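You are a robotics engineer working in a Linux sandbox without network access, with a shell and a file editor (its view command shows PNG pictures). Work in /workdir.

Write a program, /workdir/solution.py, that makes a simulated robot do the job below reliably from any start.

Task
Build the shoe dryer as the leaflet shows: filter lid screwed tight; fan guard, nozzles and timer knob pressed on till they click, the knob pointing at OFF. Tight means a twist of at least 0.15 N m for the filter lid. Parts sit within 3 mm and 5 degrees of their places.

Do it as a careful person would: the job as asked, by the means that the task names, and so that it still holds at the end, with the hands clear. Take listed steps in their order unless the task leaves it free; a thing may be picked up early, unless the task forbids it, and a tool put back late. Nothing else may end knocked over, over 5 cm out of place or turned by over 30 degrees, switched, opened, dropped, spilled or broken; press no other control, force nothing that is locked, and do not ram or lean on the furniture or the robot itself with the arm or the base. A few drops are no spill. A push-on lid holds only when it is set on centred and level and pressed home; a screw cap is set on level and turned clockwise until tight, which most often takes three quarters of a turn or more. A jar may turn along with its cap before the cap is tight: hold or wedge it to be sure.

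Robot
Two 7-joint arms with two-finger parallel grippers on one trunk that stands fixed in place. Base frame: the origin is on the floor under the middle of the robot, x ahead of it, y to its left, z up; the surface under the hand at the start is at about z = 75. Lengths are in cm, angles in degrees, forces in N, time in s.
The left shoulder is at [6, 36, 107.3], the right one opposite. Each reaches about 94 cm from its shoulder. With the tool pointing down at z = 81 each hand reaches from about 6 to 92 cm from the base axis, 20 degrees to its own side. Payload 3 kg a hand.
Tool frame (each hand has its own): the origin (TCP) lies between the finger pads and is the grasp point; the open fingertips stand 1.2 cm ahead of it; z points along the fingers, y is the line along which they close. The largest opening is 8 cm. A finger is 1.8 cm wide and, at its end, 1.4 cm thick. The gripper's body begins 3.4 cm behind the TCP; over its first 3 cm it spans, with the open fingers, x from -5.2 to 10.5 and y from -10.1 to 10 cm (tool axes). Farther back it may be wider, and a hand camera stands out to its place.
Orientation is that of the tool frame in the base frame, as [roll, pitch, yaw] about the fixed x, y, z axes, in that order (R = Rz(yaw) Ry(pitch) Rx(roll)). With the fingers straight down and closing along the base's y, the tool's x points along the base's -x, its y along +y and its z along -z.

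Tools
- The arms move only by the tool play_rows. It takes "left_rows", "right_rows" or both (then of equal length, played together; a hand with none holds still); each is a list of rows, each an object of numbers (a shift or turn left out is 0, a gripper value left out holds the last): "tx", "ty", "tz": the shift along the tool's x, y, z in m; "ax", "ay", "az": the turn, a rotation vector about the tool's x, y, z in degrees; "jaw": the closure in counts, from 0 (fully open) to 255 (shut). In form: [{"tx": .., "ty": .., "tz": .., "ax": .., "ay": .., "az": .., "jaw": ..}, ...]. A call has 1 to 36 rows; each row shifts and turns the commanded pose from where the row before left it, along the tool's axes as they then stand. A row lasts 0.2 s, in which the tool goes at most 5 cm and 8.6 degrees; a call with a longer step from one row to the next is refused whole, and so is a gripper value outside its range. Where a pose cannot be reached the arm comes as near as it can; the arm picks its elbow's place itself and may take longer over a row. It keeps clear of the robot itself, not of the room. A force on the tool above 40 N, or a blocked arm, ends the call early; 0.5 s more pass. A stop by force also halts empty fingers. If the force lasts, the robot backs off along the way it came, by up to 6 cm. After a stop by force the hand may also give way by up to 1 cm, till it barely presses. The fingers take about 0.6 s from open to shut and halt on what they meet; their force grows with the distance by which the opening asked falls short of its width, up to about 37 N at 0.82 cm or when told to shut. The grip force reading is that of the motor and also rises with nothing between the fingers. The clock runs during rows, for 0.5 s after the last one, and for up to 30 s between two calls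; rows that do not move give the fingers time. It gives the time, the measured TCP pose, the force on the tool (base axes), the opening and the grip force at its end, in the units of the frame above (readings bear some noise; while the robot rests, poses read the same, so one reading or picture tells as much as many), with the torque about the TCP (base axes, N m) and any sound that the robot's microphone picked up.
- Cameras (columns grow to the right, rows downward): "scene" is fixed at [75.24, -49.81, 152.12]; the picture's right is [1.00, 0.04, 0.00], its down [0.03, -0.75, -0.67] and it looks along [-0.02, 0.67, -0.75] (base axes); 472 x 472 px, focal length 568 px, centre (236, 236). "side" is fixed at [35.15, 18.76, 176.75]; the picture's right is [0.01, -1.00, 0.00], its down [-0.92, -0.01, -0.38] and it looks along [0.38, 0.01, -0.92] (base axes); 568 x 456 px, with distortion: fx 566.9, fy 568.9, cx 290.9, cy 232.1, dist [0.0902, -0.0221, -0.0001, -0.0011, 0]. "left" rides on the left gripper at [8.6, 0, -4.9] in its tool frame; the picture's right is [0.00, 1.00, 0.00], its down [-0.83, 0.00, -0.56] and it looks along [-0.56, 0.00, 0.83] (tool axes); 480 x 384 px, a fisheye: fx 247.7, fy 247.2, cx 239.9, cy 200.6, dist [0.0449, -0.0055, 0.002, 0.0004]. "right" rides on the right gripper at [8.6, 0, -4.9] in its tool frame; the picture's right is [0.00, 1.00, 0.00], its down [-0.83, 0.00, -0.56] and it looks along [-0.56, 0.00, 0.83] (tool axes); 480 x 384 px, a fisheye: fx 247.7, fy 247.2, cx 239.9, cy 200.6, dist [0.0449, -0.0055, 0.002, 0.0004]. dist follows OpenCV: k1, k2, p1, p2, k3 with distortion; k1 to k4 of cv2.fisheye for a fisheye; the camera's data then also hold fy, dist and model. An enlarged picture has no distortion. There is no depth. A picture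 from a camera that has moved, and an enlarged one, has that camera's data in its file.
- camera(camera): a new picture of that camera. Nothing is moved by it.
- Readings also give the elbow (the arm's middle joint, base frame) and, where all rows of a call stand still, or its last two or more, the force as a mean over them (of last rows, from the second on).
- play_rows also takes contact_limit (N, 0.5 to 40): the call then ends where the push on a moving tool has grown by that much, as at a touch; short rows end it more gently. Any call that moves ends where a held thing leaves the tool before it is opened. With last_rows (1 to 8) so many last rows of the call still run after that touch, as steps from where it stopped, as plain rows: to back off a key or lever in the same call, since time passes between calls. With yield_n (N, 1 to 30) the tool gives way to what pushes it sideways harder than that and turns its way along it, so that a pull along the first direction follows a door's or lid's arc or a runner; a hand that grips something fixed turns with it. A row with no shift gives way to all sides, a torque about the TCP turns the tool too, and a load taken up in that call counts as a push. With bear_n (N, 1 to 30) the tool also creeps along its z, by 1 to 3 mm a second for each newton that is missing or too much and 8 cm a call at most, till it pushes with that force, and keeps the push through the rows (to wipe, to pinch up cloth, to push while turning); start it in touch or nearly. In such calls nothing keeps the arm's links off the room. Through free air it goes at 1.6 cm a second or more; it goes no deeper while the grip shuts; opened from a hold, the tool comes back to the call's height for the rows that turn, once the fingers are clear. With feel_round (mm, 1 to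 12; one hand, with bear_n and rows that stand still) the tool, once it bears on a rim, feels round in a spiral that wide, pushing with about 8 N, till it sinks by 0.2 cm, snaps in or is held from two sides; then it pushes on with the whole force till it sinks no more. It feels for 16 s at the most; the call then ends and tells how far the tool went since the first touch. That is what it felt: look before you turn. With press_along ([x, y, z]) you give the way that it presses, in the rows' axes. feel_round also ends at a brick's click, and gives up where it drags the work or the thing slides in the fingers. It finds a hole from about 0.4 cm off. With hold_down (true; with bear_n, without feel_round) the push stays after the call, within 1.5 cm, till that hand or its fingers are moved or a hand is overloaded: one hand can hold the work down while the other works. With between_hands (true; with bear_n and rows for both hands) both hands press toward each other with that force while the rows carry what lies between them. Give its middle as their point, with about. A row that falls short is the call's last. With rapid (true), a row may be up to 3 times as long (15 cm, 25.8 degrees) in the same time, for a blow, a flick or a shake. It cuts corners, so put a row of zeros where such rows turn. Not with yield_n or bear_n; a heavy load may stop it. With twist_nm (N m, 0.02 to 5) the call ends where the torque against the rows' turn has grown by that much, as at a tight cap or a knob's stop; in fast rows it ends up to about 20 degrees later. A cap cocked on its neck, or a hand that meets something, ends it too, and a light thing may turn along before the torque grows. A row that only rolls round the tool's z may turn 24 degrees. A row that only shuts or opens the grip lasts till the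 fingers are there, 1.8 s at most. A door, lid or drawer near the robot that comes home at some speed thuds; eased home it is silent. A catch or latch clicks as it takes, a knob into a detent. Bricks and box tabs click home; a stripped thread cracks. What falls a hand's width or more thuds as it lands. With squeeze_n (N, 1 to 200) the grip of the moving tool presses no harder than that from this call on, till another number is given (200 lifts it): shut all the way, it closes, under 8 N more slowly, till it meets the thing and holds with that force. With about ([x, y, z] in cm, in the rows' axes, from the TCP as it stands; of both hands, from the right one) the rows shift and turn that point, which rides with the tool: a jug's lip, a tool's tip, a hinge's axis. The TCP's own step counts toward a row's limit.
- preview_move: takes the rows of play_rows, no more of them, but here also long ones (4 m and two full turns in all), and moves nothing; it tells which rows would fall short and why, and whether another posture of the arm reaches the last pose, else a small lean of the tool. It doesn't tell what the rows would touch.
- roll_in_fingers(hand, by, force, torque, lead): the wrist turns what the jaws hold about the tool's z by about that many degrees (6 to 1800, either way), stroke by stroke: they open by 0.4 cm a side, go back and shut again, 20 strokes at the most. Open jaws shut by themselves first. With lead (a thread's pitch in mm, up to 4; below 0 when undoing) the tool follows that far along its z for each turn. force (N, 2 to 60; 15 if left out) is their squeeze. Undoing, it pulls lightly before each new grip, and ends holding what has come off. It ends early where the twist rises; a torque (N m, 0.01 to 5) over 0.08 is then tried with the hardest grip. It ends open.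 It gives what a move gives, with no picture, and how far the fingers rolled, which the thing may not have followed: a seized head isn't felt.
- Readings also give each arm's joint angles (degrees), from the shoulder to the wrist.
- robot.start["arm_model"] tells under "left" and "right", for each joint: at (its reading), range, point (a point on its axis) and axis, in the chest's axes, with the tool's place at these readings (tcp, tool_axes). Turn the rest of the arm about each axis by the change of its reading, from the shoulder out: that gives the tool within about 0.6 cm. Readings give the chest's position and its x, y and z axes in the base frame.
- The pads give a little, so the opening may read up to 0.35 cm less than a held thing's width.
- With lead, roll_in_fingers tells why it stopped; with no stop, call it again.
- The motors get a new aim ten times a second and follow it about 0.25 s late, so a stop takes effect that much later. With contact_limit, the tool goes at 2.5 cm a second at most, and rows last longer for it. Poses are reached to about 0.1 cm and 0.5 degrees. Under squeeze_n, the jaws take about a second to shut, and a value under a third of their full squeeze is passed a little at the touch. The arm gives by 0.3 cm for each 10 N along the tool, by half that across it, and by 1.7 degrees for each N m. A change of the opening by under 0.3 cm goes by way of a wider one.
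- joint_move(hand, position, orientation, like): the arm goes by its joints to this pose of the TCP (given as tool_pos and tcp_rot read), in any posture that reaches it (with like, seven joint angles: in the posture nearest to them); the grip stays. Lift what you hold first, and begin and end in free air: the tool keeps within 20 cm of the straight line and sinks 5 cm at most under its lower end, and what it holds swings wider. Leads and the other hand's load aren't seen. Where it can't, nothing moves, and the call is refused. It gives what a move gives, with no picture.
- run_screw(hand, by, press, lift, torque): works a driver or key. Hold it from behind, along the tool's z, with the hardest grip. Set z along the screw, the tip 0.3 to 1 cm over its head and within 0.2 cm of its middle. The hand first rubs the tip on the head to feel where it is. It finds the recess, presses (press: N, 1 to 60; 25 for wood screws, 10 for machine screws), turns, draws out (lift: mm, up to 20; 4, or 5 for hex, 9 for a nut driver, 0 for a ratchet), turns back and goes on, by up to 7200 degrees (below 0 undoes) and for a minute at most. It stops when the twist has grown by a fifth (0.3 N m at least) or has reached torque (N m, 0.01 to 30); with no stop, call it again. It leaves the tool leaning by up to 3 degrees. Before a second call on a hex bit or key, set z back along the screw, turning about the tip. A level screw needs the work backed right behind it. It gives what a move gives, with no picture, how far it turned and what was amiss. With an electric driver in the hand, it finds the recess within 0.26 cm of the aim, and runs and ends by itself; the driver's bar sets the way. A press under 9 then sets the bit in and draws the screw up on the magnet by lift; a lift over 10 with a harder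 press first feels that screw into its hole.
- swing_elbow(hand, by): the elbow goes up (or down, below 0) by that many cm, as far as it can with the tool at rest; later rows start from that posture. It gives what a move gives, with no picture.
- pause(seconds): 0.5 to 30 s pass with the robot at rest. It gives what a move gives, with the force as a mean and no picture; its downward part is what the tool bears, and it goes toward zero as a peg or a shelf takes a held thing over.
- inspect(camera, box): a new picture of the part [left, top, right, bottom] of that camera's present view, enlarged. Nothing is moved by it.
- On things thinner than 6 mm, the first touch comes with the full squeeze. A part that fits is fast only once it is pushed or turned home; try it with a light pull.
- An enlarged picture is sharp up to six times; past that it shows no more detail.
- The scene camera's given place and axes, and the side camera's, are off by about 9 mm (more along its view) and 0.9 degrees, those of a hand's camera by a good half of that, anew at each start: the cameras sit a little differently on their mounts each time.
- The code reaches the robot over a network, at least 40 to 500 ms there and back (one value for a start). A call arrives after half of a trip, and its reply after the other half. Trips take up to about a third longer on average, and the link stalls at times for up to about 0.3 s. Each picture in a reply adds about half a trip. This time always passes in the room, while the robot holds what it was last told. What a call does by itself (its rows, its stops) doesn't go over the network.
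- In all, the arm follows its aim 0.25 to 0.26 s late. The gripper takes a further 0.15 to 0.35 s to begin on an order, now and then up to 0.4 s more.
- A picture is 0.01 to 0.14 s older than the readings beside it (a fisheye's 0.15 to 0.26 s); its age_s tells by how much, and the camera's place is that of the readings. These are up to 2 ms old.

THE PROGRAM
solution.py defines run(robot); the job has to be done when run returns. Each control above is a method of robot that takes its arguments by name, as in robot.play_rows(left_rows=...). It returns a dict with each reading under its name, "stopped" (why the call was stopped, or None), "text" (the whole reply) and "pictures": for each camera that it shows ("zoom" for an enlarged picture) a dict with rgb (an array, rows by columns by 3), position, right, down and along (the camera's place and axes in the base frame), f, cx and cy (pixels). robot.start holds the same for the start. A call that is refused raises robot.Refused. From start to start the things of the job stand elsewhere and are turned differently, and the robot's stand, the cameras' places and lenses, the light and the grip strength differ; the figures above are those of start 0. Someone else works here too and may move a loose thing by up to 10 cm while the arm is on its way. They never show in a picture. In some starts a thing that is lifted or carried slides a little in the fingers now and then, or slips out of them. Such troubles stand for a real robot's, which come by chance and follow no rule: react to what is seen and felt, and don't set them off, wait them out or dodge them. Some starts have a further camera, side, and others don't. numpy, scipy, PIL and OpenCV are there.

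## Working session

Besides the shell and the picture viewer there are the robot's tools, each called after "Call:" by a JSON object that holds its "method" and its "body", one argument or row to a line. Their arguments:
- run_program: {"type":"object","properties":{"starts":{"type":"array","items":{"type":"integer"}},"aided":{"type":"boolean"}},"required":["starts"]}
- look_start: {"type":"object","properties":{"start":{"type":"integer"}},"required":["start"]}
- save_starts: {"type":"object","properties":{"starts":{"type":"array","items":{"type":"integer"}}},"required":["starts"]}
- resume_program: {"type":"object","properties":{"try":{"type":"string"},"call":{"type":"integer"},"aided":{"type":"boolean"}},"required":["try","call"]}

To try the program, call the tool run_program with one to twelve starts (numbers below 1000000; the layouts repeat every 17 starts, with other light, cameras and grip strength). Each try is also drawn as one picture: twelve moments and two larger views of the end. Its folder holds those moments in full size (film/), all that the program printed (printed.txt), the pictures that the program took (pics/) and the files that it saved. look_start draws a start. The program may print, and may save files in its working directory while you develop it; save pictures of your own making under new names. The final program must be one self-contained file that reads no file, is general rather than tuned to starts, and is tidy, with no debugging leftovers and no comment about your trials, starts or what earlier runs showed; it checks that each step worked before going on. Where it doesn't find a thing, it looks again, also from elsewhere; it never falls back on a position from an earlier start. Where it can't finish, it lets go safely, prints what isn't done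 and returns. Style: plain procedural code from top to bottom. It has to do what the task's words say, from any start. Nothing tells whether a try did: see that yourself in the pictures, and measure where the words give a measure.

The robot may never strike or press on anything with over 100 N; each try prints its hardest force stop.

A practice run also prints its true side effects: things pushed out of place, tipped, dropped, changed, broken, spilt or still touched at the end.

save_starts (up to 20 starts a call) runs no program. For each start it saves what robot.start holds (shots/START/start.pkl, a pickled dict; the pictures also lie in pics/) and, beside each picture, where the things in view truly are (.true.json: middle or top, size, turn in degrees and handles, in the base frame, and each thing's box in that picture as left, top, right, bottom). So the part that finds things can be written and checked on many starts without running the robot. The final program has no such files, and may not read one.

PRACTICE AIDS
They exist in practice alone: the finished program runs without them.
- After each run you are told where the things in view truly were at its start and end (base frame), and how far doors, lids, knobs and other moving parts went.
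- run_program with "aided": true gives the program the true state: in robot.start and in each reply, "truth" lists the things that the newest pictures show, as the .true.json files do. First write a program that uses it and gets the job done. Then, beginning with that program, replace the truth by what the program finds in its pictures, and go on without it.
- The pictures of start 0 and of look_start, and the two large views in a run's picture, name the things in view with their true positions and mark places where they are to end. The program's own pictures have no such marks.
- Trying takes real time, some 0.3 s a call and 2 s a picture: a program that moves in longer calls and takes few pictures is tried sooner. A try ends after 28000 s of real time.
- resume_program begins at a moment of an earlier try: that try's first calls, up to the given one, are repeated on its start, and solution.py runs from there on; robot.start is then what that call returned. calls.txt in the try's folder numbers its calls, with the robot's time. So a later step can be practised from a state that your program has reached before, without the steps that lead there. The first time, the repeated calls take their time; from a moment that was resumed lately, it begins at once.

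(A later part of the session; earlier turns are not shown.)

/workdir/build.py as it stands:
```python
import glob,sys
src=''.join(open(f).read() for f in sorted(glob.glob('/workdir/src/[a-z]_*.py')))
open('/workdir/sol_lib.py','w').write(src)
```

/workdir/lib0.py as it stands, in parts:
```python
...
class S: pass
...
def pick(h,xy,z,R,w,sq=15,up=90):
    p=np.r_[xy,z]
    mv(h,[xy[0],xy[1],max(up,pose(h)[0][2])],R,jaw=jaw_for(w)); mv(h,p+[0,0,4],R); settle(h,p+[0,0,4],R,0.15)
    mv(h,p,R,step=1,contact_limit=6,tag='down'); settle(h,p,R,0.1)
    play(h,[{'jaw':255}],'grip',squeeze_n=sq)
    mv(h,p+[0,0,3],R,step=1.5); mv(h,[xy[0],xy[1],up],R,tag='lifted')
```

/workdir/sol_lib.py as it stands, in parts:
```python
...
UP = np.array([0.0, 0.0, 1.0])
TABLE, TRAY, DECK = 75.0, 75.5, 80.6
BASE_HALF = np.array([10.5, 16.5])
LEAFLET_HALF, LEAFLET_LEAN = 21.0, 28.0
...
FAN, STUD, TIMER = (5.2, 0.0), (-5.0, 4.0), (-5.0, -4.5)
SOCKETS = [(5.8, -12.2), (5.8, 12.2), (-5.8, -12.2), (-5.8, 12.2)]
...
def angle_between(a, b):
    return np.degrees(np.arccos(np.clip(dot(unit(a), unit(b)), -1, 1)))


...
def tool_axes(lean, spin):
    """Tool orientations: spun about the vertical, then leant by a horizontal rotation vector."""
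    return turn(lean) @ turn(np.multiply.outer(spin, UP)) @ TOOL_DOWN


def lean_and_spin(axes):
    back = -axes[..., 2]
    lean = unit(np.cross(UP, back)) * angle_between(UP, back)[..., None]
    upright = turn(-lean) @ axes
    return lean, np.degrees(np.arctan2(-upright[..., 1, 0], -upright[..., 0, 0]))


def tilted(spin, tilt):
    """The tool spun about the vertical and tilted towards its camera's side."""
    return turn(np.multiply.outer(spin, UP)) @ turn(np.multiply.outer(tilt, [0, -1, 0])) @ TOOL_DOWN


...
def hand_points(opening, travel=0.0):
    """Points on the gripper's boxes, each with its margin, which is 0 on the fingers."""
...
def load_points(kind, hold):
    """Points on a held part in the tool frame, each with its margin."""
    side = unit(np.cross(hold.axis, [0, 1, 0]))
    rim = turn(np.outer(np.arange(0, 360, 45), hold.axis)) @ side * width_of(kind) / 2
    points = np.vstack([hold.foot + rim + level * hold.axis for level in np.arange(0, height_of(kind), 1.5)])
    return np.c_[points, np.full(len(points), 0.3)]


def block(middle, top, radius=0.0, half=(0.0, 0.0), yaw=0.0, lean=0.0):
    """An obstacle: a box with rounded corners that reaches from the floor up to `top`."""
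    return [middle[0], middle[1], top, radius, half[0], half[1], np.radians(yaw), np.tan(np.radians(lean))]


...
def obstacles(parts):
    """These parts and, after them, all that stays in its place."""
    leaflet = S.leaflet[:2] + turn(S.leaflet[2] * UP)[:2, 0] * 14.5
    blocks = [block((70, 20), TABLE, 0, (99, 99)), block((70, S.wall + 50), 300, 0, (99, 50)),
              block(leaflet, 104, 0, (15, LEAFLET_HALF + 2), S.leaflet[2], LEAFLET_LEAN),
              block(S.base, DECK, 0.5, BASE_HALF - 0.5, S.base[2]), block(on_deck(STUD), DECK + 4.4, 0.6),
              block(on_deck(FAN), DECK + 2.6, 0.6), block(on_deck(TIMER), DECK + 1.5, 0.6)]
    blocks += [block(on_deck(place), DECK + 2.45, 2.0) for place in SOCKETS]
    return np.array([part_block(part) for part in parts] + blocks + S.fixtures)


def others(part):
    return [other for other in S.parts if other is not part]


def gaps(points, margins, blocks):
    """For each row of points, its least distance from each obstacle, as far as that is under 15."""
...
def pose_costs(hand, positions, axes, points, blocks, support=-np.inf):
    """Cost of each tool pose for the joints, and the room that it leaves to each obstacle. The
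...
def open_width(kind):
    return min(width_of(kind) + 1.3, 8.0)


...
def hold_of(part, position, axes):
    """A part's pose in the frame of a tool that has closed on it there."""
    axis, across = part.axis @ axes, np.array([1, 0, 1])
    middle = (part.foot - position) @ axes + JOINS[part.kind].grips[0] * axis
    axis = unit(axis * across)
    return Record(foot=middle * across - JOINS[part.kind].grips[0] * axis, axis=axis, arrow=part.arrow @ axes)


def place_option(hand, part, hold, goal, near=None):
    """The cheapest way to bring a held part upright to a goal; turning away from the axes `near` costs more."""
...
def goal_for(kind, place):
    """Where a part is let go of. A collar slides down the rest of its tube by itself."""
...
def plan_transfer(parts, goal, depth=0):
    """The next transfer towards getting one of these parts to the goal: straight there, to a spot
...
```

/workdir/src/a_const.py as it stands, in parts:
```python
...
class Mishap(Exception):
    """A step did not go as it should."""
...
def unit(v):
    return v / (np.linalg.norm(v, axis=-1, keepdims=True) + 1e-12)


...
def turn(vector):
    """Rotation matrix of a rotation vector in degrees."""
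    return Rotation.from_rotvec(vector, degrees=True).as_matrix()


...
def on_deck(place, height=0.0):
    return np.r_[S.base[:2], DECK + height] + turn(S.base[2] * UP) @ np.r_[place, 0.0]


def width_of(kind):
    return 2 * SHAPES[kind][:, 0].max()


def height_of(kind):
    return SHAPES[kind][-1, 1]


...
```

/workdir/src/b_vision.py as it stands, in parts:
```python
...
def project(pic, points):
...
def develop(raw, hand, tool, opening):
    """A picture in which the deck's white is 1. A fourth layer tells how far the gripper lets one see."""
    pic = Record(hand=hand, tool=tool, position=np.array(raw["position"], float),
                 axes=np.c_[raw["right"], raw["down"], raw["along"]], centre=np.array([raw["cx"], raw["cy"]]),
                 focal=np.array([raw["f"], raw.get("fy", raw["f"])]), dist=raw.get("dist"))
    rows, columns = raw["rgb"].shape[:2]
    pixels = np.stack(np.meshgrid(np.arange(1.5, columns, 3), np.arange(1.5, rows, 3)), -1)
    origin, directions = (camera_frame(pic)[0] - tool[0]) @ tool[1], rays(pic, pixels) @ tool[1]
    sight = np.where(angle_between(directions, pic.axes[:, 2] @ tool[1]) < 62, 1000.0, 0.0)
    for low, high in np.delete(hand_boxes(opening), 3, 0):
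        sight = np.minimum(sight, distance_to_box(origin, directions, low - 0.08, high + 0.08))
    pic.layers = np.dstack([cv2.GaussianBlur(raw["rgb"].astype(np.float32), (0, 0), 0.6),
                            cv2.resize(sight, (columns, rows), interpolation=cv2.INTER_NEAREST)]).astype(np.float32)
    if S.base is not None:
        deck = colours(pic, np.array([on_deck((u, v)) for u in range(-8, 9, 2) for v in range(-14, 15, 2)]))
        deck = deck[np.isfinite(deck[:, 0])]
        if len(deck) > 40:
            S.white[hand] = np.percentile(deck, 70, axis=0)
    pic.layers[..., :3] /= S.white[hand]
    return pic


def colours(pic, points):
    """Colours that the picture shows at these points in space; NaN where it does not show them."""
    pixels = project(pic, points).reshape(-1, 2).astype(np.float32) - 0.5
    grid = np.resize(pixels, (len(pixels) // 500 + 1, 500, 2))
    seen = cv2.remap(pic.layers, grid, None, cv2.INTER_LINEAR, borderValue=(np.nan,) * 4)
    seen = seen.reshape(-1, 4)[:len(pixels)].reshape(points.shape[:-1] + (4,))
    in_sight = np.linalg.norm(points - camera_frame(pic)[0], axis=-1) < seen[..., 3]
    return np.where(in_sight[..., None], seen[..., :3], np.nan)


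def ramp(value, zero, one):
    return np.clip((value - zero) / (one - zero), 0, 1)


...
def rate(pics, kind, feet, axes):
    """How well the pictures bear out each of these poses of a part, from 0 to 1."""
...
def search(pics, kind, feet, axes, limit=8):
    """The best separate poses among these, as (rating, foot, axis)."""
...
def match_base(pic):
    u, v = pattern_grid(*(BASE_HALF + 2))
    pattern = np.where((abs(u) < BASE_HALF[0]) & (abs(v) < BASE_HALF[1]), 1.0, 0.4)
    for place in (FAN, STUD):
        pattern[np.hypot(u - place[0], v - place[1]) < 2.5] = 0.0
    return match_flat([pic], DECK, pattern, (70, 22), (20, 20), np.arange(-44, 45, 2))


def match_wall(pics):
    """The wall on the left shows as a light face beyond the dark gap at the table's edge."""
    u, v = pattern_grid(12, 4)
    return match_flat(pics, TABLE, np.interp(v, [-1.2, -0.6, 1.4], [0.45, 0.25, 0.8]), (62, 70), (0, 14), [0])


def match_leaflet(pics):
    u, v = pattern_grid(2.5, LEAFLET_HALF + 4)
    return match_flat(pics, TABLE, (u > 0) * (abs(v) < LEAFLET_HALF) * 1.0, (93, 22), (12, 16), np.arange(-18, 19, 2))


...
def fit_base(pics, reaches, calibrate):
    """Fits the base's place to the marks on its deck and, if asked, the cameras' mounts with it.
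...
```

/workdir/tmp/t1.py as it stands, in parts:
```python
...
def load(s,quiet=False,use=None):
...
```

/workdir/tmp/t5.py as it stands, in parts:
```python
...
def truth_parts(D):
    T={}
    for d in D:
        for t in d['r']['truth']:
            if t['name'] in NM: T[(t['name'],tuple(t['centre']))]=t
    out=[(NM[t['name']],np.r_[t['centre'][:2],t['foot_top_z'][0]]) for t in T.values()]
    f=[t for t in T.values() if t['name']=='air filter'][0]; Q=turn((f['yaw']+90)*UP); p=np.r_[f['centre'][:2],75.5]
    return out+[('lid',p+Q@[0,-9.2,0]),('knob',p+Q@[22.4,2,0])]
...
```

```bash
cd /workdir; cat > src/d_move.py <<'EOF'


# ---------------------------------------------------------------- moving

PARKED = {"left": np.array([50.0, 45.0, 107.0]), "right": np.array([48.0, -36.0, 108.0])}


def act(control, **arguments):
    try:
        S.reply = getattr(S.robot, control)(**arguments)
    except S.robot.Refused as refusal:
        raise Mishap(f"{control} was refused: {refusal}")
    S.clicked |= any(line.startswith("heard") and ("snap" in line or "click" in line) for line in S.reply["text"].split("\n"))
    return S.reply["stopped"]


def play(hand, rows, **options):
    return act("play_rows", **{hand + "_rows": rows}, **options)


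def tool(hand):
    return np.array(S.reply[hand + "_tool_pos"]), Rotation.from_euler("xyz", S.reply[hand + "_tcp_rot"], degrees=True).as_matrix()


def opening_of(hand):
    return S.reply[hand + "_opening"]


def jaw(opening):
    return float(np.clip(255 * (1 - opening / 8), 0, 255))


def leg(start, end, step, long_way=False):
    """Tool poses from one to another, between which place, lean and spin change evenly."""
    (lean, spin), (last_lean, last_spin) = lean_and_spin(start[1]), lean_and_spin(end[1])
    sweep = (last_spin - spin + 180) % 360 - 180
    sweep -= 360 * np.sign(sweep) * long_way
    count = max(np.linalg.norm(end[0] - start[0]) / step, (abs(sweep) + np.linalg.norm(last_lean - lean)) / 8)
    share = np.linspace(0, 1, int(count) + 2)
    return start[0] + np.outer(share, end[0] - start[0]), tool_axes(lean + np.outer(share, last_lean - lean), spin + share * sweep)


def move(hand, position, axes, step=4.0, long_way=False, opening=None, **options):
    """Goes in a straight line. Tells why it stopped short, if it did."""
    positions, frames = leg(tool(hand), (position, axes), step, long_way)
    shifts = np.einsum("nij,ni->nj", frames[:-1], np.diff(positions, axis=0)) / 100
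    turns = Rotation.from_matrix(frames[:-1].transpose(0, 2, 1) @ frames[1:]).as_rotvec(degrees=True)
    rows = [dict(zip(("tx", "ty", "tz", "ax", "ay", "az"), map(float, row))) for row in np.c_[shifts, turns]]
    if opening is not None:
        rows[0]["jaw"] = jaw(opening)
    for first in range(0, len(rows), 36):
        if play(hand, rows[first:first + 36], **options):
            return S.reply["stopped"]


def go(hand, position, axes, **options):
    """A move that must get there, with what the hand holds."""
    stopped = move(hand, position, axes, **options)
    if S.held and opening_of(hand) < S.held.width - 0.6:
        raise Mishap(f"the {S.held.part.kind} slipped out")
    if stopped or np.linalg.norm(tool(hand)[0] - position) > 2.5:
        raise Mishap(f"the {hand} arm did not get there: {stopped}")


def settle(hand, position, axes, point, tolerance):
    """Corrects the pose till a point in the tool frame is where it should be."""
    for gain in (1.0, 0.7, 0.6, 0.5, 0.5):
        now, frame = tool(hand)
        error = position + axes @ point - now - frame @ point
        if np.linalg.norm(error * [1, 1, 0.3]) < tolerance and Rotation.from_matrix(axes.T @ frame).magnitude() < 0.015:
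            return
        frame_goal = turn(gain * Rotation.from_matrix(axes @ frame.T).as_rotvec(degrees=True)) @ frame
        go(hand, now + frame @ point + gain * error - frame_goal @ point, frame_goal)


def bulk(hand, opening):
    """Points on the hand and its load, and the obstacles to them."""
    points = hand_points(max(opening, opening_of(hand)))
    if S.held is None:
        return points, obstacles(S.parts)
    return np.vstack([points, load_points(S.held.part.kind, S.held)]), obstacles(others(S.held.part))


def travel(hand, position, axes, opening=None):
    """Goes up, across and down by the shortest way that is clear and within reach."""
    if S.working not in (hand, None):
        park(S.working)
    S.working = hand
    start, end = tool(hand), (position, axes)
    points, blocks = bulk(hand, opening or 0)
    room = pose_costs(hand, np.array([start[0], position]), np.array([start[1], axes]), points, blocks)[1]
    needed = np.where(room < -5, 2.0, room).clip(None, 2.0).min(0) - 0.2
    routes = []
    for rise in (0, 3, 6, 10, 14, 18, 22, 27):
        for pull in (0, 5, 12, 24):
            corners = [(np.r_[p[:2] + pull * unit([45, 15] - p[:2]), max(start[0][2], position[2]) + rise], frame)
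                       for p, frame in (start, end)]
            for long_way in (False, True):
                stages = [(start, corners[0], False), (*corners, long_way), (corners[1], end, False)]
                stages = [stage for stage in stages if stage[0] is corners[0] or np.linalg.norm(stage[0][0] - stage[1][0]) > 0.5]
                routes.append((stages, [np.concatenate(poses) for poses in zip(*[leg(a, b, 2.0, way) for a, b, way in stages])]))
    best, fewest = None, 3
    for stages, poses in sorted(routes, key=lambda route: len(route[1][0])):
        faults = (pose_costs(hand, *poses, points, blocks)[1] < needed).any(1).sum()
        if faults < fewest:
            best, fewest = stages, faults
        if faults == 0:
            break
    if best is None:
        raise Mishap(f"no clear way for the {hand} arm")
    for _, corner, long_way in best:
        go(hand, *corner, long_way=long_way, opening=opening)


def park(hand):
    travel(hand, PARKED[hand], TOOL_DOWN)
    S.working = None


def bear(hand, force, rows=4, **options):
    """Pushes straight down with this force."""
    return play(hand, [{}] * rows, bear_n=force, press_along=[float(v) for v in -tool(hand)[1][2]], **options)
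EOF
cat > src/e_find.py <<'EOF'


# ---------------------------------------------------------------- finding things

OVERVIEW = ("left", np.array([66.0, 22.0, 108.0]), TOOL_DOWN)
LEFT_VIEW = ("left", np.array([68.0, 48.0, 102.0]), TOOL_DOWN)
RIGHT_VIEW = ("right", np.array([68.0, -8.0, 102.0]), tilted(10, 0))


def look(hand):
    act("pause", seconds=0.5)
    return develop(S.robot.camera(camera=hand)["pictures"][hand], hand, tool(hand), opening_of(hand))


def look_closely(pic, point, radius):
    """An enlarged picture round a point, from where `pic` was taken."""
    middle = project(pic, point)
    half = pic.focal[0] * radius / np.linalg.norm(point - pic.position) * np.array([1.25, 1.0])
    raw = S.robot.inspect(camera=pic.hand, box=[float(v) for v in np.r_[middle - half, middle + half]])["pictures"]["zoom"]
    return develop(raw, pic.hand, pic.tool, opening_of(pic.hand))


def view_of(hand, target, spin, roll, tilt, distance):
    axes = tilted(spin, tilt) @ turn([roll, 0, 0])
    return hand, target - axes @ (distance * np.array([-0.37, 0, 0.93]) + [8.6, 0, -4.9]), axes


def look_from(hand, position, axes):
    """A picture from this pose, or from as much higher as the hand needs to be clear."""
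    positions = position + np.outer(np.arange(0, 16, 2), UP)
    room = pose_costs(hand, positions, np.array([axes] * len(positions)), *bulk(hand, 8.0))[1].min(1)
    travel(hand, positions[room.clip(None, 2.5).argmax()], axes, None if S.held else 8.0)
    return look(hand)


def base_views(hand):
    if hand == "left":
        return [view_of(hand, on_deck((0, 0)), *angles) for angles in ((-10, -22, 0, 24), (10, 22, 0, 24))]
    return [view_of(hand, on_deck((-2, -6)), *angles) for angles in ((0, -26, 0, 28), (40, 20, 22, 29))]


def get_bearings():
    """Finds the base, the wall, the leaflet and the parts, and measures the cameras' mounts on the base."""
    for shift in ((0, 0, 0), (-6, -10, 4), (-6, 12, 4), (8, 0, 0)):
        pics = [look_from(OVERVIEW[0], OVERVIEW[1] + shift, OVERVIEW[2])]
        base, match = match_base(pics[0])
        if match > 0.5:
            break
    else:
        raise Mishap("the base is not in sight")
    S.base, S.leaflet = base, match_leaflet(pics)[0]
    balance(pics[0])
    pics += [look_from(*view) for view in base_views("left") + [LEFT_VIEW, RIGHT_VIEW] + base_views("right")]
    if fit_base(pics[:3] + pics[5:], (1.2, 0.8, 0.45, 0.3, 0.2, 0.12, 0.1), True) < 0.6:
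        raise Mishap("the base's marks do not fit the pictures")
    balance(pics[4])
    S.leaflet = match_leaflet(pics[:5])[0]
    wall, match = match_wall(pics[3:4])
    S.wall = wall[1] if match > 0.6 else S.wall
    S.fixtures = []
    find_parts(pics)
    tubes = [part.foot for part in S.parts if part.kind == "tube" and part.level == TRAY]
    for foot in tubes:
        mate = min(tubes, key=lambda other: abs(np.linalg.norm(other - foot) - 6.2)) - foot
        if 5 < np.linalg.norm(mate) < 7.5:
            S.fixtures.append(block(foot + mate / 2, TRAY + 2.8, 0, (5.5, 2.3), np.degrees(np.arctan2(mate[1], mate[0]))))
        else:
            S.fixtures.append(block(foot, TRAY + 2.8, 3.0))


def level_under(pics, kind, foot):
    """The height of what a part stands on: the deck, a wooden tray or the table."""
    if (abs((foot - on_deck((0, 0))) @ turn(S.base[2] * UP))[:2] < BASE_HALF).all():
        return DECK
    ring = np.r_[foot[:2], TRAY] + turn(np.outer(np.arange(0, 360, 10), UP))[:, 0] * (width_of(kind) / 2 + 0.5)
    red, _, blue = np.log(np.concatenate([colours(pic, ring) for pic in pics]) + 0.04).T
    return TRAY if (red - blue > 0.35).sum() > 0.8 * (abs(red - blue) < 0.25).sum() or kind == "tube" and (red - blue > 0.35).sum() > 0.25 * np.isfinite(red).sum() else TABLE


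def locate(part, pics):
    """Fits the pose of a part that stands on something. Gives the share of its outline that was seen."""
    part.level = level_under(pics, part.kind, part.foot)
    lean = np.eye(3)[:2] * (1.0 if part.kind == "tube" else 0.05)
    part.foot, part.axis, share = fit(pics, part.kind, np.r_[part.foot[:2], part.level], part.axis, np.diag([0.4, 0.4, 0.01]), lean)
    return share


def find_arrow(pic, foot, axis):
    """The way in which the white triangle on the knob points, and how well it matches."""
    ticks = np.arange(-1.8, 1.81, 0.04)
    u, v = np.meshgrid(ticks, ticks, indexing="ij")
    first = unit(np.cross([0, 1, 0], axis))
    frame = np.array([first, np.cross(axis, first)])
    light = colours(pic, foot + height_of("knob") * axis + np.dstack([u, v]) @ frame).min(-1)
    on_top = (np.hypot(u, v) < 1.4) & np.isfinite(light)
    if on_top.sum() < 2000:
        return first, 0.0
    light = np.where(on_top, light, np.median(light[on_top])).astype(np.float32)
    angles, scores = np.radians(np.arange(0, 360, 1.0)), []
    for c, s in zip(np.cos(angles), np.sin(angles)):
        along, across = (c * u + s * v)[6:-6, 6:-6], (c * v - s * u)[6:-6, 6:-6]
        triangle = ramp(np.minimum(along + 0.1, 0.93 * (0.565 * (1.3 - along) / 1.4 - abs(across))), -0.04, 0.04)
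        scores.append(cv2.matchTemplate(light, triangle.astype(np.float32), cv2.TM_CCOEFF_NORMED).max())
    best = angles[np.argmax(scores)]
    return np.array([np.cos(best), np.sin(best)]) @ frame, max(scores)


def find_parts(pics):
    """Replaces what is known of the loose parts by what these pictures show."""
    S.parts = [part for part in S.parts if part.place is not None]
    wanted = {kind: sum(step[0] == kind for step in STEPS) - sum(part.kind == kind for part in S.parts) for kind in JOINS}
    feet = np.stack(np.meshgrid(np.arange(38, 98, 0.4), np.arange(-21, S.wall - 1, 0.4), [TRAY - 0.2]), -1).reshape(-1, 3)
    feet = feet[gaps(feet[:, None], np.zeros(1), obstacles([])[2:3])[:, 0] > 1]
    feet[(abs((feet - on_deck((0, 0))) @ turn(S.base[2] * UP))[:, :2] < BASE_HALF).all(1), 2] = DECK
    found = []
    for kind in [kind for kind in JOINS if wanted[kind]]:
        for _, foot, axis in search(pics, kind, feet, np.tile(UP, (len(feet), 1)), wanted[kind] + 4):
            part = Record(kind=kind, foot=foot, axis=axis, arrow=np.array([1.0, 0, 0]), place=None)
            near = sorted(pics, key=lambda pic: np.linalg.norm(pic.position - foot))[:4]
            share = locate(part, near)
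            found.append((rate(near, kind, part.foot[None], part.axis[None])[0] + 0.3 * share, part))
    for rating, part in sorted(found, key=lambda entry: -entry[0]):
        clash = any(np.linalg.norm((part.foot - other.foot)[:2]) < (width_of(part.kind) + width_of(other.kind)) / 2 - 0.5
                    for other in S.parts)
        if rating > 0.6 and wanted[part.kind] and not clash:
            wanted[part.kind] -= 1
            S.parts.append(part)
            if part.kind == "knob":
                part.arrow = max((find_arrow(pic, part.foot, UP) for pic in pics), key=lambda arrow: arrow[1])[0]


def survey():
    views = [OVERVIEW, LEFT_VIEW, RIGHT_VIEW]
    find_parts([look_from(*view) for view in (views if S.working != "right" else views[::-1])])
EOF
cat > src/f_job.py <<'EOF'


# ---------------------------------------------------------------- the job

def take(pick):
    hand, part = pick.hand, pick.part
    travel(hand, pick.position + HOVER * UP, pick.axes, pick.opening)
    pic, grip = look(hand), JOINS[part.kind].grips[0]
    expected = part.foot + grip * part.axis
    if locate(part, [pic]) < 0.45:
        raise Mishap(f"the {part.kind} is no longer where it was")
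    if part.kind == "knob":
        part.arrow = find_arrow(look_closely(pic, part.foot + height_of("knob") * UP, 2.2), part.foot, UP)[0]
    position = pick.position + part.foot + grip * part.axis - expected
    go(hand, position + 4 * UP, pick.axes, step=2.0)
    settle(hand, position + 4 * UP, pick.axes, PAD, 0.12)
    stopped = move(hand, position, pick.axes, step=0.5, contact_limit=5)
    if tool(hand)[0][2] > position[2] + 0.5:
        raise Mishap(f"the hand met something on its way down to the {part.kind}")
    if not stopped:
        settle(hand, position, pick.axes, PAD, 0.15)
    play(hand, [{"jaw": 255}], squeeze_n=30)
    if abs(opening_of(hand) - width_of(part.kind) + 0.1) > 0.4:
        play(hand, [{"jaw": jaw(pick.opening)}])
        raise Mishap(f"the fingers did not close on the {part.kind}")
    S.held = hold_of(part, *tool(hand))
    S.held.part, S.held.width = part, opening_of(hand)
    go(hand, tool(hand)[0] + HOVER * UP, pick.axes, step=1.0)


def held_pose(hand):
    position, axes = tool(hand)
    return position + axes @ S.held.foot, axes @ S.held.axis


def check_hold(pic):
    """Measures how the part lies in the fingers."""
    kind, (position, axes) = S.held.part.kind, pic.tool
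    foot, axis, share = fit([pic], kind, *held_pose(pic.hand), (axes * [0.1, 0.02, 0.1]).T,
                            np.array([axes[:, 1] * 0.5, axes[:, 0] * 0.05]), JOINS[kind].grips[0], 0.4)
    if kind == "tube" and share > 0.5:
        S.held.foot, S.held.axis = (foot - position) @ axes, axis @ axes
    return share


def let_go(hand, rise):
    part = S.held.part
    part.foot, part.axis = held_pose(hand)
    part.arrow = tool(hand)[1] @ S.held.arrow
    S.held = None
    play(hand, [{"jaw": jaw(open_width(part.kind))}])
    position, axes = tool(hand)
    go(hand, position + rise * UP, axes, step=1.5)


def screw_tight(hand):
    for _ in range(3):
        stopped = act("roll_in_fingers", hand=hand, by=1800, force=20, torque=0.25, lead=1.25)
        if stopped and "twist" in stopped:
            return
    raise Mishap("the lid did not get tight")


def set_down(hand, goal):
    part = S.held.part
    join, fitting = JOINS[part.kind], goal.place is not None
    option = place_option(hand, part, S.held, goal)
    travel(hand, option.position + goal.rise * UP, option.axes)
    check_hold(look(hand))
    option = place_option(hand, part, S.held, goal, option.axes)
    above = option.position + (goal.entry + 0.6) * UP
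    go(hand, above, option.axes, step=1.5)
    settle(hand, above, option.axes, S.held.foot, 0.06 if fitting else 0.3)
    S.clicked = False
    stopped = move(hand, option.position - (0.1 if fitting else 0.6) * UP, option.axes, step=0.3, contact_limit=4 if fitting else 2.5)
    if fitting and (stopped or part.kind != "collar"):
        for force in (min(join.push, 8), join.push, join.push):
            bear(hand, force, yield_n=3)
            if held_pose(hand)[0][2] < goal.foot[2] + 0.25 and (S.clicked or not join.clicks):
                break
    short = held_pose(hand)[0][2] - goal.foot[2]
    if fitting and part.kind == "lid":
        screw_tight(hand)
    let_go(hand, HOVER)
    part.level, part.place = goal.foot[2], goal.place
    if fitting:
        pic = look(hand)
        lean = np.eye(3)[:2] * (1.0 if part.kind == "tube" else 0.1)
        foot = on_deck(goal.place, join.seat) if part.kind != "nozzle" else goal.foot
        part.foot, part.axis, share = fit([pic], part.kind, foot, UP, np.diag([0.05, 0.05, 0.02 if part.kind == "tube" else 0.3]), lean)
        if part.kind == "knob":
            part.arrow = find_arrow(look_closely(pic, part.foot + height_of("knob") * UP, 2.2), part.foot, UP)[0]
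    else:
        part.foot[2] = TABLE


def recover():
    """Gets the hand clear after a mishap and looks for the parts again."""
    hand = S.working
    if hand:
        S.held = None
        play(hand, [{"jaw": 0}])
        position, axes = tool(hand)
        move(hand, position + HOVER * UP, axes, step=1.5)
    survey()


def install(kind, place):
    for _ in range(8):
        try:
            goal, parts = goal_for(kind, place), [part for part in S.parts if part.kind == kind and part.place is None]
            if not parts:
                raise Mishap(f"no {kind} is in sight")
            plan = plan_transfer(parts, goal)
            take(plan.pick)
            set_down(plan.pick.hand, plan.goal)
            if plan.goal is goal:
                return
        except Mishap as mishap:
            print(f"Trying again, as {mishap}.")
            recover()
    raise Mishap(f"the {kind} could not be fitted")


def run(robot):
    S.robot, S.reply, S.held, S.working, S.clicked = robot, robot.start, None, "right", False
    S.shoulder = {hand: np.add(robot.start["arm_model"][hand]["point"][0], robot.start["chest position"]) for hand in SIDES}
    S.mount = {hand: np.zeros(6) for hand in SIDES}
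    S.white = {hand: np.float32(170) for hand in SIDES}
    S.base, S.leaflet, S.wall, S.parts = None, np.array([88.0, 22.0, 0.0]), 63.0, []
    S.fixtures = [block((70, 20), TRAY + height_of("tube"), 0, (99, 99))]
    try:
        get_bearings()
        for kind, place in STEPS:
            install(kind, place)
        park(S.working)
    except Mishap as mishap:
        print(f"Not done: {mishap}.")
EOF
python3 - <<'EOF'
import pickle
st=pickle.load(open('/workdir/shots/0/start.pkl','rb'))
print(st['arm_model']['left'] if not isinstance(st['arm_model']['left'],dict) else {k:(v if k!='joints' else v[:2]) for k,v in st['arm_model']['left'].items()})
print([k for k in st])
EOF
```

```text
{'at': [17.93, -8.89, 5.24, 128.61, 0.93, 60.26, 22.62], 'range': [[-164.0, 164.0], [-99.0, 99.0], [-164.0, 164.0], [6.0, 174.0], [-164.0, 164.0], [-33.0, 179.0], [-209.0, 119.0]], 'point': [[6.0, 36.0, 0.0], [6.0, 36.0, 0.0], [1.35, 37.5, 31.22], [8.84, 34.29, 32.49], [43.34, 19.75, 20.6], [43.34, 19.75, 20.6], [51.46, 16.37, 9.89]], 'axis': [[0.0, 0.0, -1.0], [0.3079, 0.9514, 0.0], [0.1471, -0.0476, -0.988], [0.3924, 0.9197, 0.0141], [-0.8012, 0.3343, 0.4963], [0.3851, 0.9229, 0.0001], [0.0002, -0.0002, 1.0]], 'slides': [False, False, False, False, False, False, False], 'tcp': [51.45, 16.37, -0.11], 'tool_axes': [[-1.0, 0.0005, 0.0002], [0.0005, 1.0, 0.0002], [-0.0002, 0.0002, -1.0]]}
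['stopped', 'text', 'clock', 'left_tool_pos', 'left_tcp_rot', 'left_contact_force', 'left_torque', 'left_opening', 'left_gripper_force', 'left_joint angles', 'left_elbow', 'right_tool_pos', 'right_tcp_rot', 'right_contact_force', 'right_torque', 'right_opening', 'right_gripper_force', 'right_joint angles', 'right_elbow', 'chest position', 'chest axes', 'pictures', 'arm_model']
```

```bash
cd /workdir; python3 - <<'EOF'
s=open('src/b_vision.py').read()
old=s[s.index('    if S.base is not None:\n        deck = colours'):s.index('def colours')]
s=s.replace(old,'''    pic.layers[..., :3] /= S.white[hand]
    if S.base is not None:
        balance(pic)
    return pic


def balance(pic):
    """Takes the camera's white from the deck, if the picture shows enough of it."""
    deck = colours(pic, np.array([on_deck((u, v)) for u in range(-8, 9, 2) for v in range(-14, 15, 2)]))
    deck = deck[np.isfinite(deck[:, 0])]
    if len(deck) > 40:
        white = np.percentile(deck, 70, axis=0).astype(np.float32)
        pic.layers[..., :3] /= white
        S.white[pic.hand] = S.white[pic.hand] * white


''')
open('src/b_vision.py','w').write(s)
s=open('src/c_plan.py').read()
old=s[s.index('              block(leaflet, 104'):s.index('    return np.array([part_block')]
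s=s.replace(old,'''              block(leaflet, 104, 0, (15, LEAFLET_HALF + 2), S.leaflet[2], LEAFLET_LEAN)]
    if S.base is not None:
        blocks += [block(S.base, DECK, 0.5, BASE_HALF - 0.5, S.base[2]), block(on_deck(STUD), DECK + 4.4, 0.6),
                   block(on_deck(FAN), DECK + 2.6, 0.6), block(on_deck(TIMER), DECK + 1.5, 0.6)]
        blocks += [block(on_deck(place), DECK + 2.45, 2.0) for place in SOCKETS]
''')
open('src/c_plan.py','w').write(s)
s=open('src/e_find.py').read()
s=s.replace("    balance(pics[4])\n","")
open('src/e_find.py','w').write(s)
EOF
python3 build.py; cd tmp; cat > t15.py <<'EOF'
from t5 import *
import sol_lib
for s in map(int,sys.argv[1:]):
    P,D=load(s,True,('V1','C1','C3','D0','D2')); pics=[P[k] for k in ('V1','C1','C3','L','R','D0','D2')]
    S.parts=[]; S.fixtures=[]; S.leaflet=match_leaflet(pics[:5])[0]; S.wall=match_wall(pics[3:4])[0][1]
    for name,use in (('all',pics),('three',[pics[0],pics[3],pics[4]])):
        t=time.time(); S.parts=[]; find_parts(use); T=truth_parts(D); out=[]
        for p in S.parts:
            e=min((np.linalg.norm((p.foot-q)[:2]) for k,q in T if k==p.kind),default=99)
            out.append(f"{p.kind[:2]}{e:.2f}{'' if p.level==75.5 else 'L%.1f'%p.level}")
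        k=[p for p in S.parts if p.kind=='knob']
        print(s,name,len(S.parts),' '.join(out),np.degrees(np.arctan2(k[0].arrow[1],k[0].arrow[0])).round() if k else '',round(time.time()-t,1),flush=True)
EOF
export OMP_NUM_THREADS=1; python3 t15.py 1 3 4 6 > o1.txt & python3 t15.py 8 10 11 15 > o2.txt; wait; cat o1.txt o2.txt
```

```text
1 all 17 no0.11 no0.07 no0.12 co0.26 no0.06 wh0.13 co0.12 co0.17 co0.16 fi0.11 kn0.21 gu0.06 li0.02 tu0.14 tu0.36 tu0.25 tu0.08 15.0 10.8
1 three 17 no0.13 no0.08 no0.09 wh0.13 no0.11 co0.17 co0.13 co0.23 fi0.11 co0.19 gu0.06 tu0.10 tu0.14 li0.02 tu0.14 tu0.22 kn0.19 16.0 5.3
3 all 17 co0.07 no0.04 no0.02 co0.07 no0.09 wh0.03 co0.09 no0.08 co0.11 fi0.09 kn0.12 li0.08 gu0.05 tu0.20 tu0.10 tu0.13 tu0.11 28.0 9.2
3 three 17 no0.01 wh0.04 no0.09 no0.02 no0.06 co0.05 co0.04 co0.11 co0.07 fi0.07 gu0.05 tu0.05 kn0.09 tu0.14 tu0.13 tu0.17 li0.09 27.0 4.0
4 all 17 co0.12 no0.11 co0.15 no0.08 co0.15 no0.10 co0.10 no0.14 wh0.06 fi0.11 li0.09 gu0.04 kn0.24 tu0.13 tu0.13 tu0.18 tu0.15 20.0 10.8
4 three 17 no0.10 no0.10 no0.08 co0.14 wh0.07 no0.14 co0.14 co0.10 fi0.09 co0.09 gu0.03 tu0.21 li0.08 tu0.17 tu0.08 tu0.13 kn0.22 23.0 5.3
6 all 17 no0.06 wh0.09 no0.09 co0.07 no0.06 co0.04 co0.10 fi0.07 no0.06 co0.02 gu0.02 kn0.16 li0.19 tu0.15 tu0.05 tu0.15 tu0.08 14.0 9.1
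6 three 17 no0.09 wh0.08 no0.07 no0.04 no0.07 co0.01 fi0.04 co0.03 co0.06 co0.08 gu0.01 tu0.18 li0.16 kn0.16 tu0.11 tu0.09 tu0.13 16.0 3.5
8 all 17 no0.16 co0.21 no0.09 no0.18 no0.14 co0.18 co0.25 wh0.08 co0.07 fi0.16 gu0.14 kn0.22 li0.13 tu0.22 tu0.11 tu0.25 tu0.27 23.0 10.0
8 three 17 wh0.06 no0.14 no0.10 no0.15 no0.18 co0.19 co0.19 gu0.15 co0.16 fi0.14 co0.31L75.0 tu0.07 kn0.21 li0.13 tu0.12 tu0.37 tu0.23 23.0 4.3
10 all 17 no0.04 no0.08 no0.09 co0.07 wh0.04 fi0.05 co0.07 no0.14 co0.10 co0.18 li0.11 tu0.17 gu0.03 kn0.13 tu0.26 tu0.10 tu0.23 19.0 10.2
10 three 17 no0.06 wh0.04 no0.07 no0.05 co0.04 no0.14 co0.05 co0.09 co0.08 fi0.04 li0.09 gu0.02 tu0.14 kn0.14 tu0.15 tu0.20 tu0.12 18.0 4.4
11 all 17 co0.12 no0.11 no0.10 co0.08 no0.06 wh0.12 no0.16 co0.12 fi0.08 co0.13 li0.01 kn0.14 gu0.08 tu0.17 tu0.10 tu0.19 tu0.20 20.0 8.4
11 three 17 no0.09 no0.09 wh0.13 no0.10 no0.18 fi0.07 co0.12 co0.08 co0.12 co0.15 gu0.08 li0.00 tu0.08 tu0.11 kn0.13 tu0.22 tu0.17 20.0 3.4
15 all 17 co0.14 no0.06 no0.12 no0.12 co0.14 no0.09 co0.11 wh0.11 co0.29 kn0.16 fi0.10 gu0.07 tu0.18 tu0.24 tu0.22 li0.11 tu0.31 23.0 9.8
15 three 17 no0.12 no0.06 wh0.11 no0.11 no0.10 co0.14 co0.28 co0.11 fi0.09 co0.10 gu0.08 tu0.05 tu0.17 kn0.17 tu0.10 li0.06 tu0.33 23.0 4.4
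```

```bash
cd /workdir; df -h /workdir | tail -1; python3 - <<'EOF'
s=open('src/e_find.py').read()
old=s[s.index('    return TRAY if (red - blue > 0.35)'):s.index('def locate')]
s=s.replace(old,'''    return TRAY if (red - blue > 0.35).sum() > 0.4 * (abs(red - blue) < 0.25).sum() else TABLE


''')
open('src/e_find.py','w').write(s)
EOF
cat > dev.py <<'EOF'


# ================================================================ development only
import pickle as _pk, traceback as _tb
np.set_printoptions(precision=2, suppress=True, linewidth=200)
_L = open('log.txt', 'w'); _D = []; _T = Record(truth=[], n=0)
_NM = {'fan wheel':'wheel','fan guard':'guard','air filter':'filter','air tube':'tube','drip collar':'collar','nozzle':'nozzle'}
def _log(*a):
    print(f"{S.reply['clock']:6.1f} #{_T.n}", *a, file=_L, flush=True)
def _true(kind, foot, axis):
    mid = foot + height_of(kind) / 2 * axis
    c = [t for t in _T.truth if _NM.get(t['name']) == kind]
    if not c: return ''
    t = min(c, key=lambda t: np.linalg.norm(mid - t['centre']))
    return f"est-true {mid - t['centre']} tilt est {angle_between(axis, UP):.1f} true {t['tilt']}"
class _Robot:
    def __init__(s, r): s.r = r; s.start = r.start; s.Refused = r.Refused
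    def __getattr__(s, name):
        def f(**k):
            r = getattr(s.r, name)(**k); _T.n += 1
            if r.get('pictures'):
                _T.truth = r.get('truth', []); _T.raw = list(r['pictures'].values())[0]
            if name not in ('camera', 'inspect', 'pause', 'preview_move'):
                h = k.get('hand') or ('left' if 'left_rows' in k else 'right')
                o = {a: b for a, b in k.items() if not a.endswith('_rows') and a not in ('press_along', 'hand')}
                ex = [l for l in r['text'].split('\n') if not l.startswith(('stop', 'clock', 'left', 'right', 'chest'))]
                rows = k.get(h + '_rows', [])
                if o or r['stopped'] or ex or (len(rows) == 1 and 'jaw' in rows[0]):
                    _log('   ', name[:4], h[0], len(rows), o, np.array(r[h + '_tool_pos']), np.array(r[h + '_tcp_rot']), 'F', np.array(r[h + '_contact_force']), 'open', r[h + '_opening'], (r['stopped'] or '')[:110], ex or '')
            return r
        return f
def _wrap(name, after=None, before=None):
    f = globals()[name]
    def g(*a, **k):
        if before: before(*a, **k)
        out = f(*a, **k)
        if after: after(out, *a, **k)
        return out
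    globals()[name] = g
def _keep(pic, *a, **k):
    raw = dict(_T.raw); raw['rgb'] = cv2.imencode('.png', raw['rgb'])[1]
    _D.append(_pk.dumps(dict(n=_T.n, raw=raw, hand=pic.hand, tool=pic.tool, opening=opening_of(pic.hand), truth=_T.truth,
                   S={k: v for k, v in vars(S).items() if k not in ('robot', 'reply')})))
_wrap('look', _keep); _wrap('look_closely', _keep)
_wrap('plan_transfer', lambda p, *a, **k: _log('PLAN', p.pick.part.kind, p.pick.hand, 'at', p.pick.part.foot, 'spin %.0f' % lean_and_spin(p.pick.axes)[1], 'tilt', p.pick.grip[0], 'roll %.0f' % np.degrees(np.arcsin(p.pick.axes[2, 1])), 'open %.1f' % p.pick.opening, 'cost %.1f/%.1f' % (p.pick.cost, p.cost), 'to', p.goal.place, p.goal.foot))
_wrap('find_parts', lambda o, pics: _log('FOUND', 'base', S.base, 'leaflet', S.leaflet, 'wall', S.wall, [f"{p.kind[:2]} {p.foot[0]:.1f} {p.foot[1]:.1f} {p.foot[2]:.1f}" + ('' if p.axis[2] > .9 else str(p.axis)) for p in S.parts if p.place is None]))
_wrap('fit', lambda o, pics, kind, foot, axis, *a, **k: len(pics) == 1 and _log('  fit', kind, 'held' if S.held and S.held.part.kind == kind else '', o[0], 'moved', o[0] - foot, 'turned %.1f' % angle_between(axis, o[1]), 'share %.2f' % o[2], _true(kind, *o[:2])))
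_wrap('fit_base', lambda o, *a, **k: _log('  base', S.base, 'share %.2f' % o))
_wrap('find_arrow', lambda o, *a: _log('  arrow %.1f' % (np.degrees(np.arctan2(o[0][1], o[0][0])) - S.base[2]), 'match %.2f' % o[1]))
_wrap('place_option', lambda o, hand, part, hold, goal, near=None: near is not None and _log('  place', o.position, 'spin %.0f' % lean_and_spin(o.axes)[1], 'cost %.1f' % o.cost, 'goal', goal.foot))
_wrap('travel', lambda o, hand, p, R, *a: _log('  travelled', hand, p, 'err', tool(hand)[0] - p, '%.1f' % np.degrees(Rotation.from_matrix(R.T @ tool(hand)[1]).magnitude()), np.array(S.reply[hand + '_joint angles']).round()))
_wrap('let_go', before=lambda hand, *a: _log('  let go', held_pose(hand)[0], 'clicked', S.clicked))
_Mishap = Mishap
class Mishap(_Mishap):
    def __init__(s, m): super().__init__(m); _log('MISHAP', m)
_run = run
def run(robot):
    try: _run(_Robot(robot))
    except Exception: _tb.print_exc(); _tb.print_exc(file=_L)
    finally:
        _pk.dump(_D, open('data.pkl', 'wb')); _log('END'); _L.close()
EOF
cat > build.py <<'EOF'
import glob,sys
src=''.join(open(f).read() for f in sorted(glob.glob('/workdir/src/[a-z]_*.py')))
open('/workdir/sol_lib.py','w').write(src)
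if 'dev' in sys.argv: open('/workdir/solution.py','w').write(src+open('/workdir/dev.py').read())
if 'final' in sys.argv: open('/workdir/solution.py','w').write(src)
EOF
python3 build.py dev; python3 -m pyflakes solution.py 2>&1 | head
```

```text
/dev/vda        252G  1.7G   80G   3% /
python3.13: No module named pyflakes
```

Call:
{"method": "run_program", "body": {
  "starts": [5,0,3],
  "aided": true
}}

```text
start 5: the program ran to its end; ended at 886 s after 562 calls; force stops 0; side effects: none; picture: runs/009_start5/film.png
truly, at the start (base frame, cm): dryer base middle [77.6, 23.7, 80.0], turned -89.0 degrees; air tube middle [85.1, 51.9, 83.0], turned -92.0 degrees; drip collar middle [77.7, 56.7, 76.3], turned -92.0 degrees; air tube middle [77.8, -7.6, 83.0], turned -88.0 degrees; drip collar middle [70.1, -3.3, 76.3], turned -88.0 degrees; air tube middle [85.3, 58.1, 83.0], turned -92.0 degrees; drip collar middle [77.5, 47.5, 76.3], turned -92.0 degrees; air tube middle [78.0, -13.7, 83.0], turned -88.0 degrees; drip collar middle [70.4, -12.5, 76.3], turned -88.0 degrees; fan wheel middle [62.6, 47.9, 76.2], turned -92.0 degrees; air filter middle [55.2, -3.9, 77.0], turned -88.0 degrees; nozzle middle [69.7, 56.9, 78.2], turned -92.0 degrees; nozzle middle [62.1, -3.6, 78.2], turned -88.0 degrees; nozzle middle [69.5, 47.7, 78.2], turned -92.0 degrees; nozzle middle [62.5, -12.8, 78.2], turned -88.0 degrees; fan guard middle [62.8, 57.1, 76.9], turned -92.0 degrees
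truly, at the end (base frame, cm): dryer base middle [77.5, 23.7, 80.0], turned -89.0 degrees; air tube middle [83.5, 11.5, 88.1], turned -134.0 degrees; drip collar middle [71.6, 35.7, 83.9], turned 70.0 degrees; air tube middle [96.8, 36.8, 76.3], turned 138.0 degrees; drip collar middle [83.5, 11.6, 83.9], turned -141.0 degrees; air tube middle [71.6, 35.7, 88.1], turned 167.0 degrees; drip collar middle [71.8, 11.4, 83.9], turned -116.0 degrees; air tube middle [71.9, 11.4, 88.1], turned -82.0 degrees; drip collar middle [83.3, 35.8, 83.9], turned -88.0 degrees; fan wheel middle [82.7, 23.8, 82.0], turned -86.0 degrees; air filter middle [72.5, 27.6, 82.4], turned -88.0 degrees; nozzle middle [69.7, 56.9, 78.2], turned -92.0 degrees; nozzle middle [62.9, -9.8, 77.4], turned -67.0 degrees; nozzle middle [69.5, 47.7, 78.2], turned -92.0 degrees; nozzle middle [83.5, 11.6, 96.9], turned -52.0 degrees; fan guard middle [82.7, 23.7, 82.0], turned -158.0 degrees
Trying again, as the knob slipped out.
Trying again, as the nozzle slipped out.
Trying again, as the nozzle is no longer where it was.
Trying again, as the nozzle is no longer where it was.
Trying again, as the nozzle is no longer where it was.
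Trying again, as the nozzle is no longer where it was.
Trying again, as the nozzle is no longer where it was.
Trying again, as the nozzle is no longer where it was.
Trying again, as the nozzle is no longer where it was.
Not done: the nozzle could not be fitted.

start 0: the program ran to its end; ended at 940 s after 463 calls; force stops 0; side effects: none; picture: runs/009_start0/film.png
truly, at the start (base frame, cm): dryer base middle [76.6, 19.2, 80.0], turned -89.0 degrees; air tube middle [77.5, 49.5, 83.0], turned -90.0 degrees; drip collar middle [70.0, 54.2, 76.3], turned -90.0 degrees; air tube middle [86.7, -8.1, 83.0], turned -83.0 degrees; drip collar middle [78.7, -4.4, 76.3], turned -83.0 degrees; air tube middle [77.5, 55.7, 83.0], turned -90.0 degrees; drip collar middle [70.0, 45.0, 76.3], turned -90.0 degrees; air tube middle [87.5, -14.2, 83.0], turned -83.0 degrees; drip collar middle [79.8, -13.6, 76.3], turned -83.0 degrees; fan wheel middle [55.1, 45.0, 76.2], turned -90.0 degrees; air filter middle [63.9, -6.3, 77.0], turned -83.0 degrees; nozzle middle [62.0, 54.2, 78.2], turned -90.0 degrees; nozzle middle [70.7, -5.4, 78.2], turned -83.0 degrees; nozzle middle [62.0, 45.0, 78.2], turned -90.0 degrees; nozzle middle [71.9, -14.6, 78.2], turned -83.0 degrees; fan guard middle [55.1, 54.2, 76.9], turned -90.0 degrees
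truly, at the end (base frame, cm): dryer base middle [76.6, 19.2, 80.0], turned -89.0 degrees; air tube middle [92.8, 5.3, 76.3], turned 176.0 degrees; drip collar middle [82.5, 7.1, 83.9], turned 108.0 degrees; air tube middle [82.2, 31.5, 88.1], turned 163.0 degrees; drip collar middle [78.7, -4.4, 76.3], turned -83.0 degrees; air tube middle [70.6, 31.3, 88.1], turned -169.0 degrees; drip collar middle [70.0, 45.0, 76.3], turned -90.0 degrees; air tube middle [70.9, 6.9, 88.1], turned 32.0 degrees; drip collar middle [79.8, -13.6, 76.3], turned -83.0 degrees; fan wheel middle [81.7, 19.2, 82.0], turned 60.0 degrees; air filter middle [71.5, 23.2, 82.4], turned -119.0 degrees; nozzle middle [62.0, 54.2, 78.2], turned -90.0 degrees; nozzle middle [70.7, -5.4, 78.2], turned -83.0 degrees; nozzle middle [62.0, 45.0, 78.2], turned -90.0 degrees; nozzle middle [71.9, -14.6, 78.2], turned -83.0 degrees; fan guard middle [81.8, 19.2, 82.0], turned 168.0 degrees
Trying again, as no clear way for the left arm.
Trying again, as no clear way for the left arm.
Trying again, as no clear way for the left arm.
Trying again, as no clear way for the left arm.
Trying again, as no clear way for the left arm.
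Trying again, as no clear way for the left arm.
Trying again, as no clear way for the left arm.
Trying again, as no clear way for the left arm.
Not done: the collar could not be fitted.

start 3: the program ran to its end; ended at 673 s after 363 calls; force stops 0; side effects: none; picture: runs/009_start3/film.png
truly, at the start (base frame, cm): dryer base middle [70.0, 21.7, 80.0], turned -88.0 degrees; air tube middle [82.4, 52.1, 83.0], turned -92.0 degrees; drip collar middle [75.1, 57.0, 76.3], turned -92.0 degrees; air tube middle [79.3, -6.8, 83.0], turned -83.0 degrees; drip collar middle [71.3, -3.2, 76.3], turned -83.0 degrees; air tube middle [82.6, 58.3, 83.0], turned -92.0 degrees; drip collar middle [74.7, 47.8, 76.3], turned -92.0 degrees; air tube middle [80.0, -13.0, 83.0], turned -83.0 degrees; drip collar middle [72.4, -12.3, 76.3], turned -83.0 degrees; fan wheel middle [59.8, 48.3, 76.2], turned -92.0 degrees; air filter middle [56.5, -4.9, 77.0], turned -83.0 degrees; nozzle middle [67.1, 57.3, 78.2], turned -92.0 degrees; nozzle middle [63.3, -4.1, 78.2], turned -83.0 degrees; nozzle middle [66.7, 48.1, 78.2], turned -92.0 degrees; nozzle middle [64.4, -13.2, 78.2], turned -83.0 degrees; fan guard middle [60.2, 57.5, 76.9], turned -92.0 degrees
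truly, at the end (base frame, cm): dryer base middle [69.9, 21.7, 80.0], turned -88.0 degrees; air tube middle [80.0, -1.9, 76.8], turned 59.0 degrees; drip collar middle [75.1, 56.9, 76.3], turned -92.0 degrees; air tube middle [46.5, 25.7, 76.3], turned -168.0 degrees; drip collar middle [71.3, -3.2, 76.3], turned -83.0 degrees; air tube middle [87.8, 33.6, 76.3], turned -154.0 degrees; drip collar middle [74.7, 47.8, 76.3], turned -92.0 degrees; air tube middle [71.2, 10.2, 84.4], turned -86.0 degrees; drip collar middle [72.4, -12.3, 76.3], turned -83.0 degrees; fan wheel middle [75.1, 21.9, 82.0], turned -165.0 degrees; air filter middle [64.8, 25.5, 82.4], turned -112.0 degrees; nozzle middle [67.1, 57.3, 78.2], turned -92.0 degrees; nozzle middle [63.3, -4.1, 78.2], turned -83.0 degrees; nozzle middle [66.7, 48.1, 78.2], turned -92.0 degrees; nozzle middle [64.4, -13.2, 78.2], turned -83.0 degrees; fan guard middle [75.1, 21.9, 82.0], turned -160.0 degrees
Trying again, as the left arm did not get there: stopped in row 11 (left hand): the arm was blocked (forearm on something outside); the commanded pose is now the measured one.
Trying again, as no tube is in sight.
Trying again, as no tube is in sight.
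Trying again, as no tube is in sight.
Trying again, as no tube is in sight.
Trying again, as no tube is in sight.
Trying again, as no tube is in sight.
Trying again, as no tube is in sight.
Not done: the tube could not be fitted.
```

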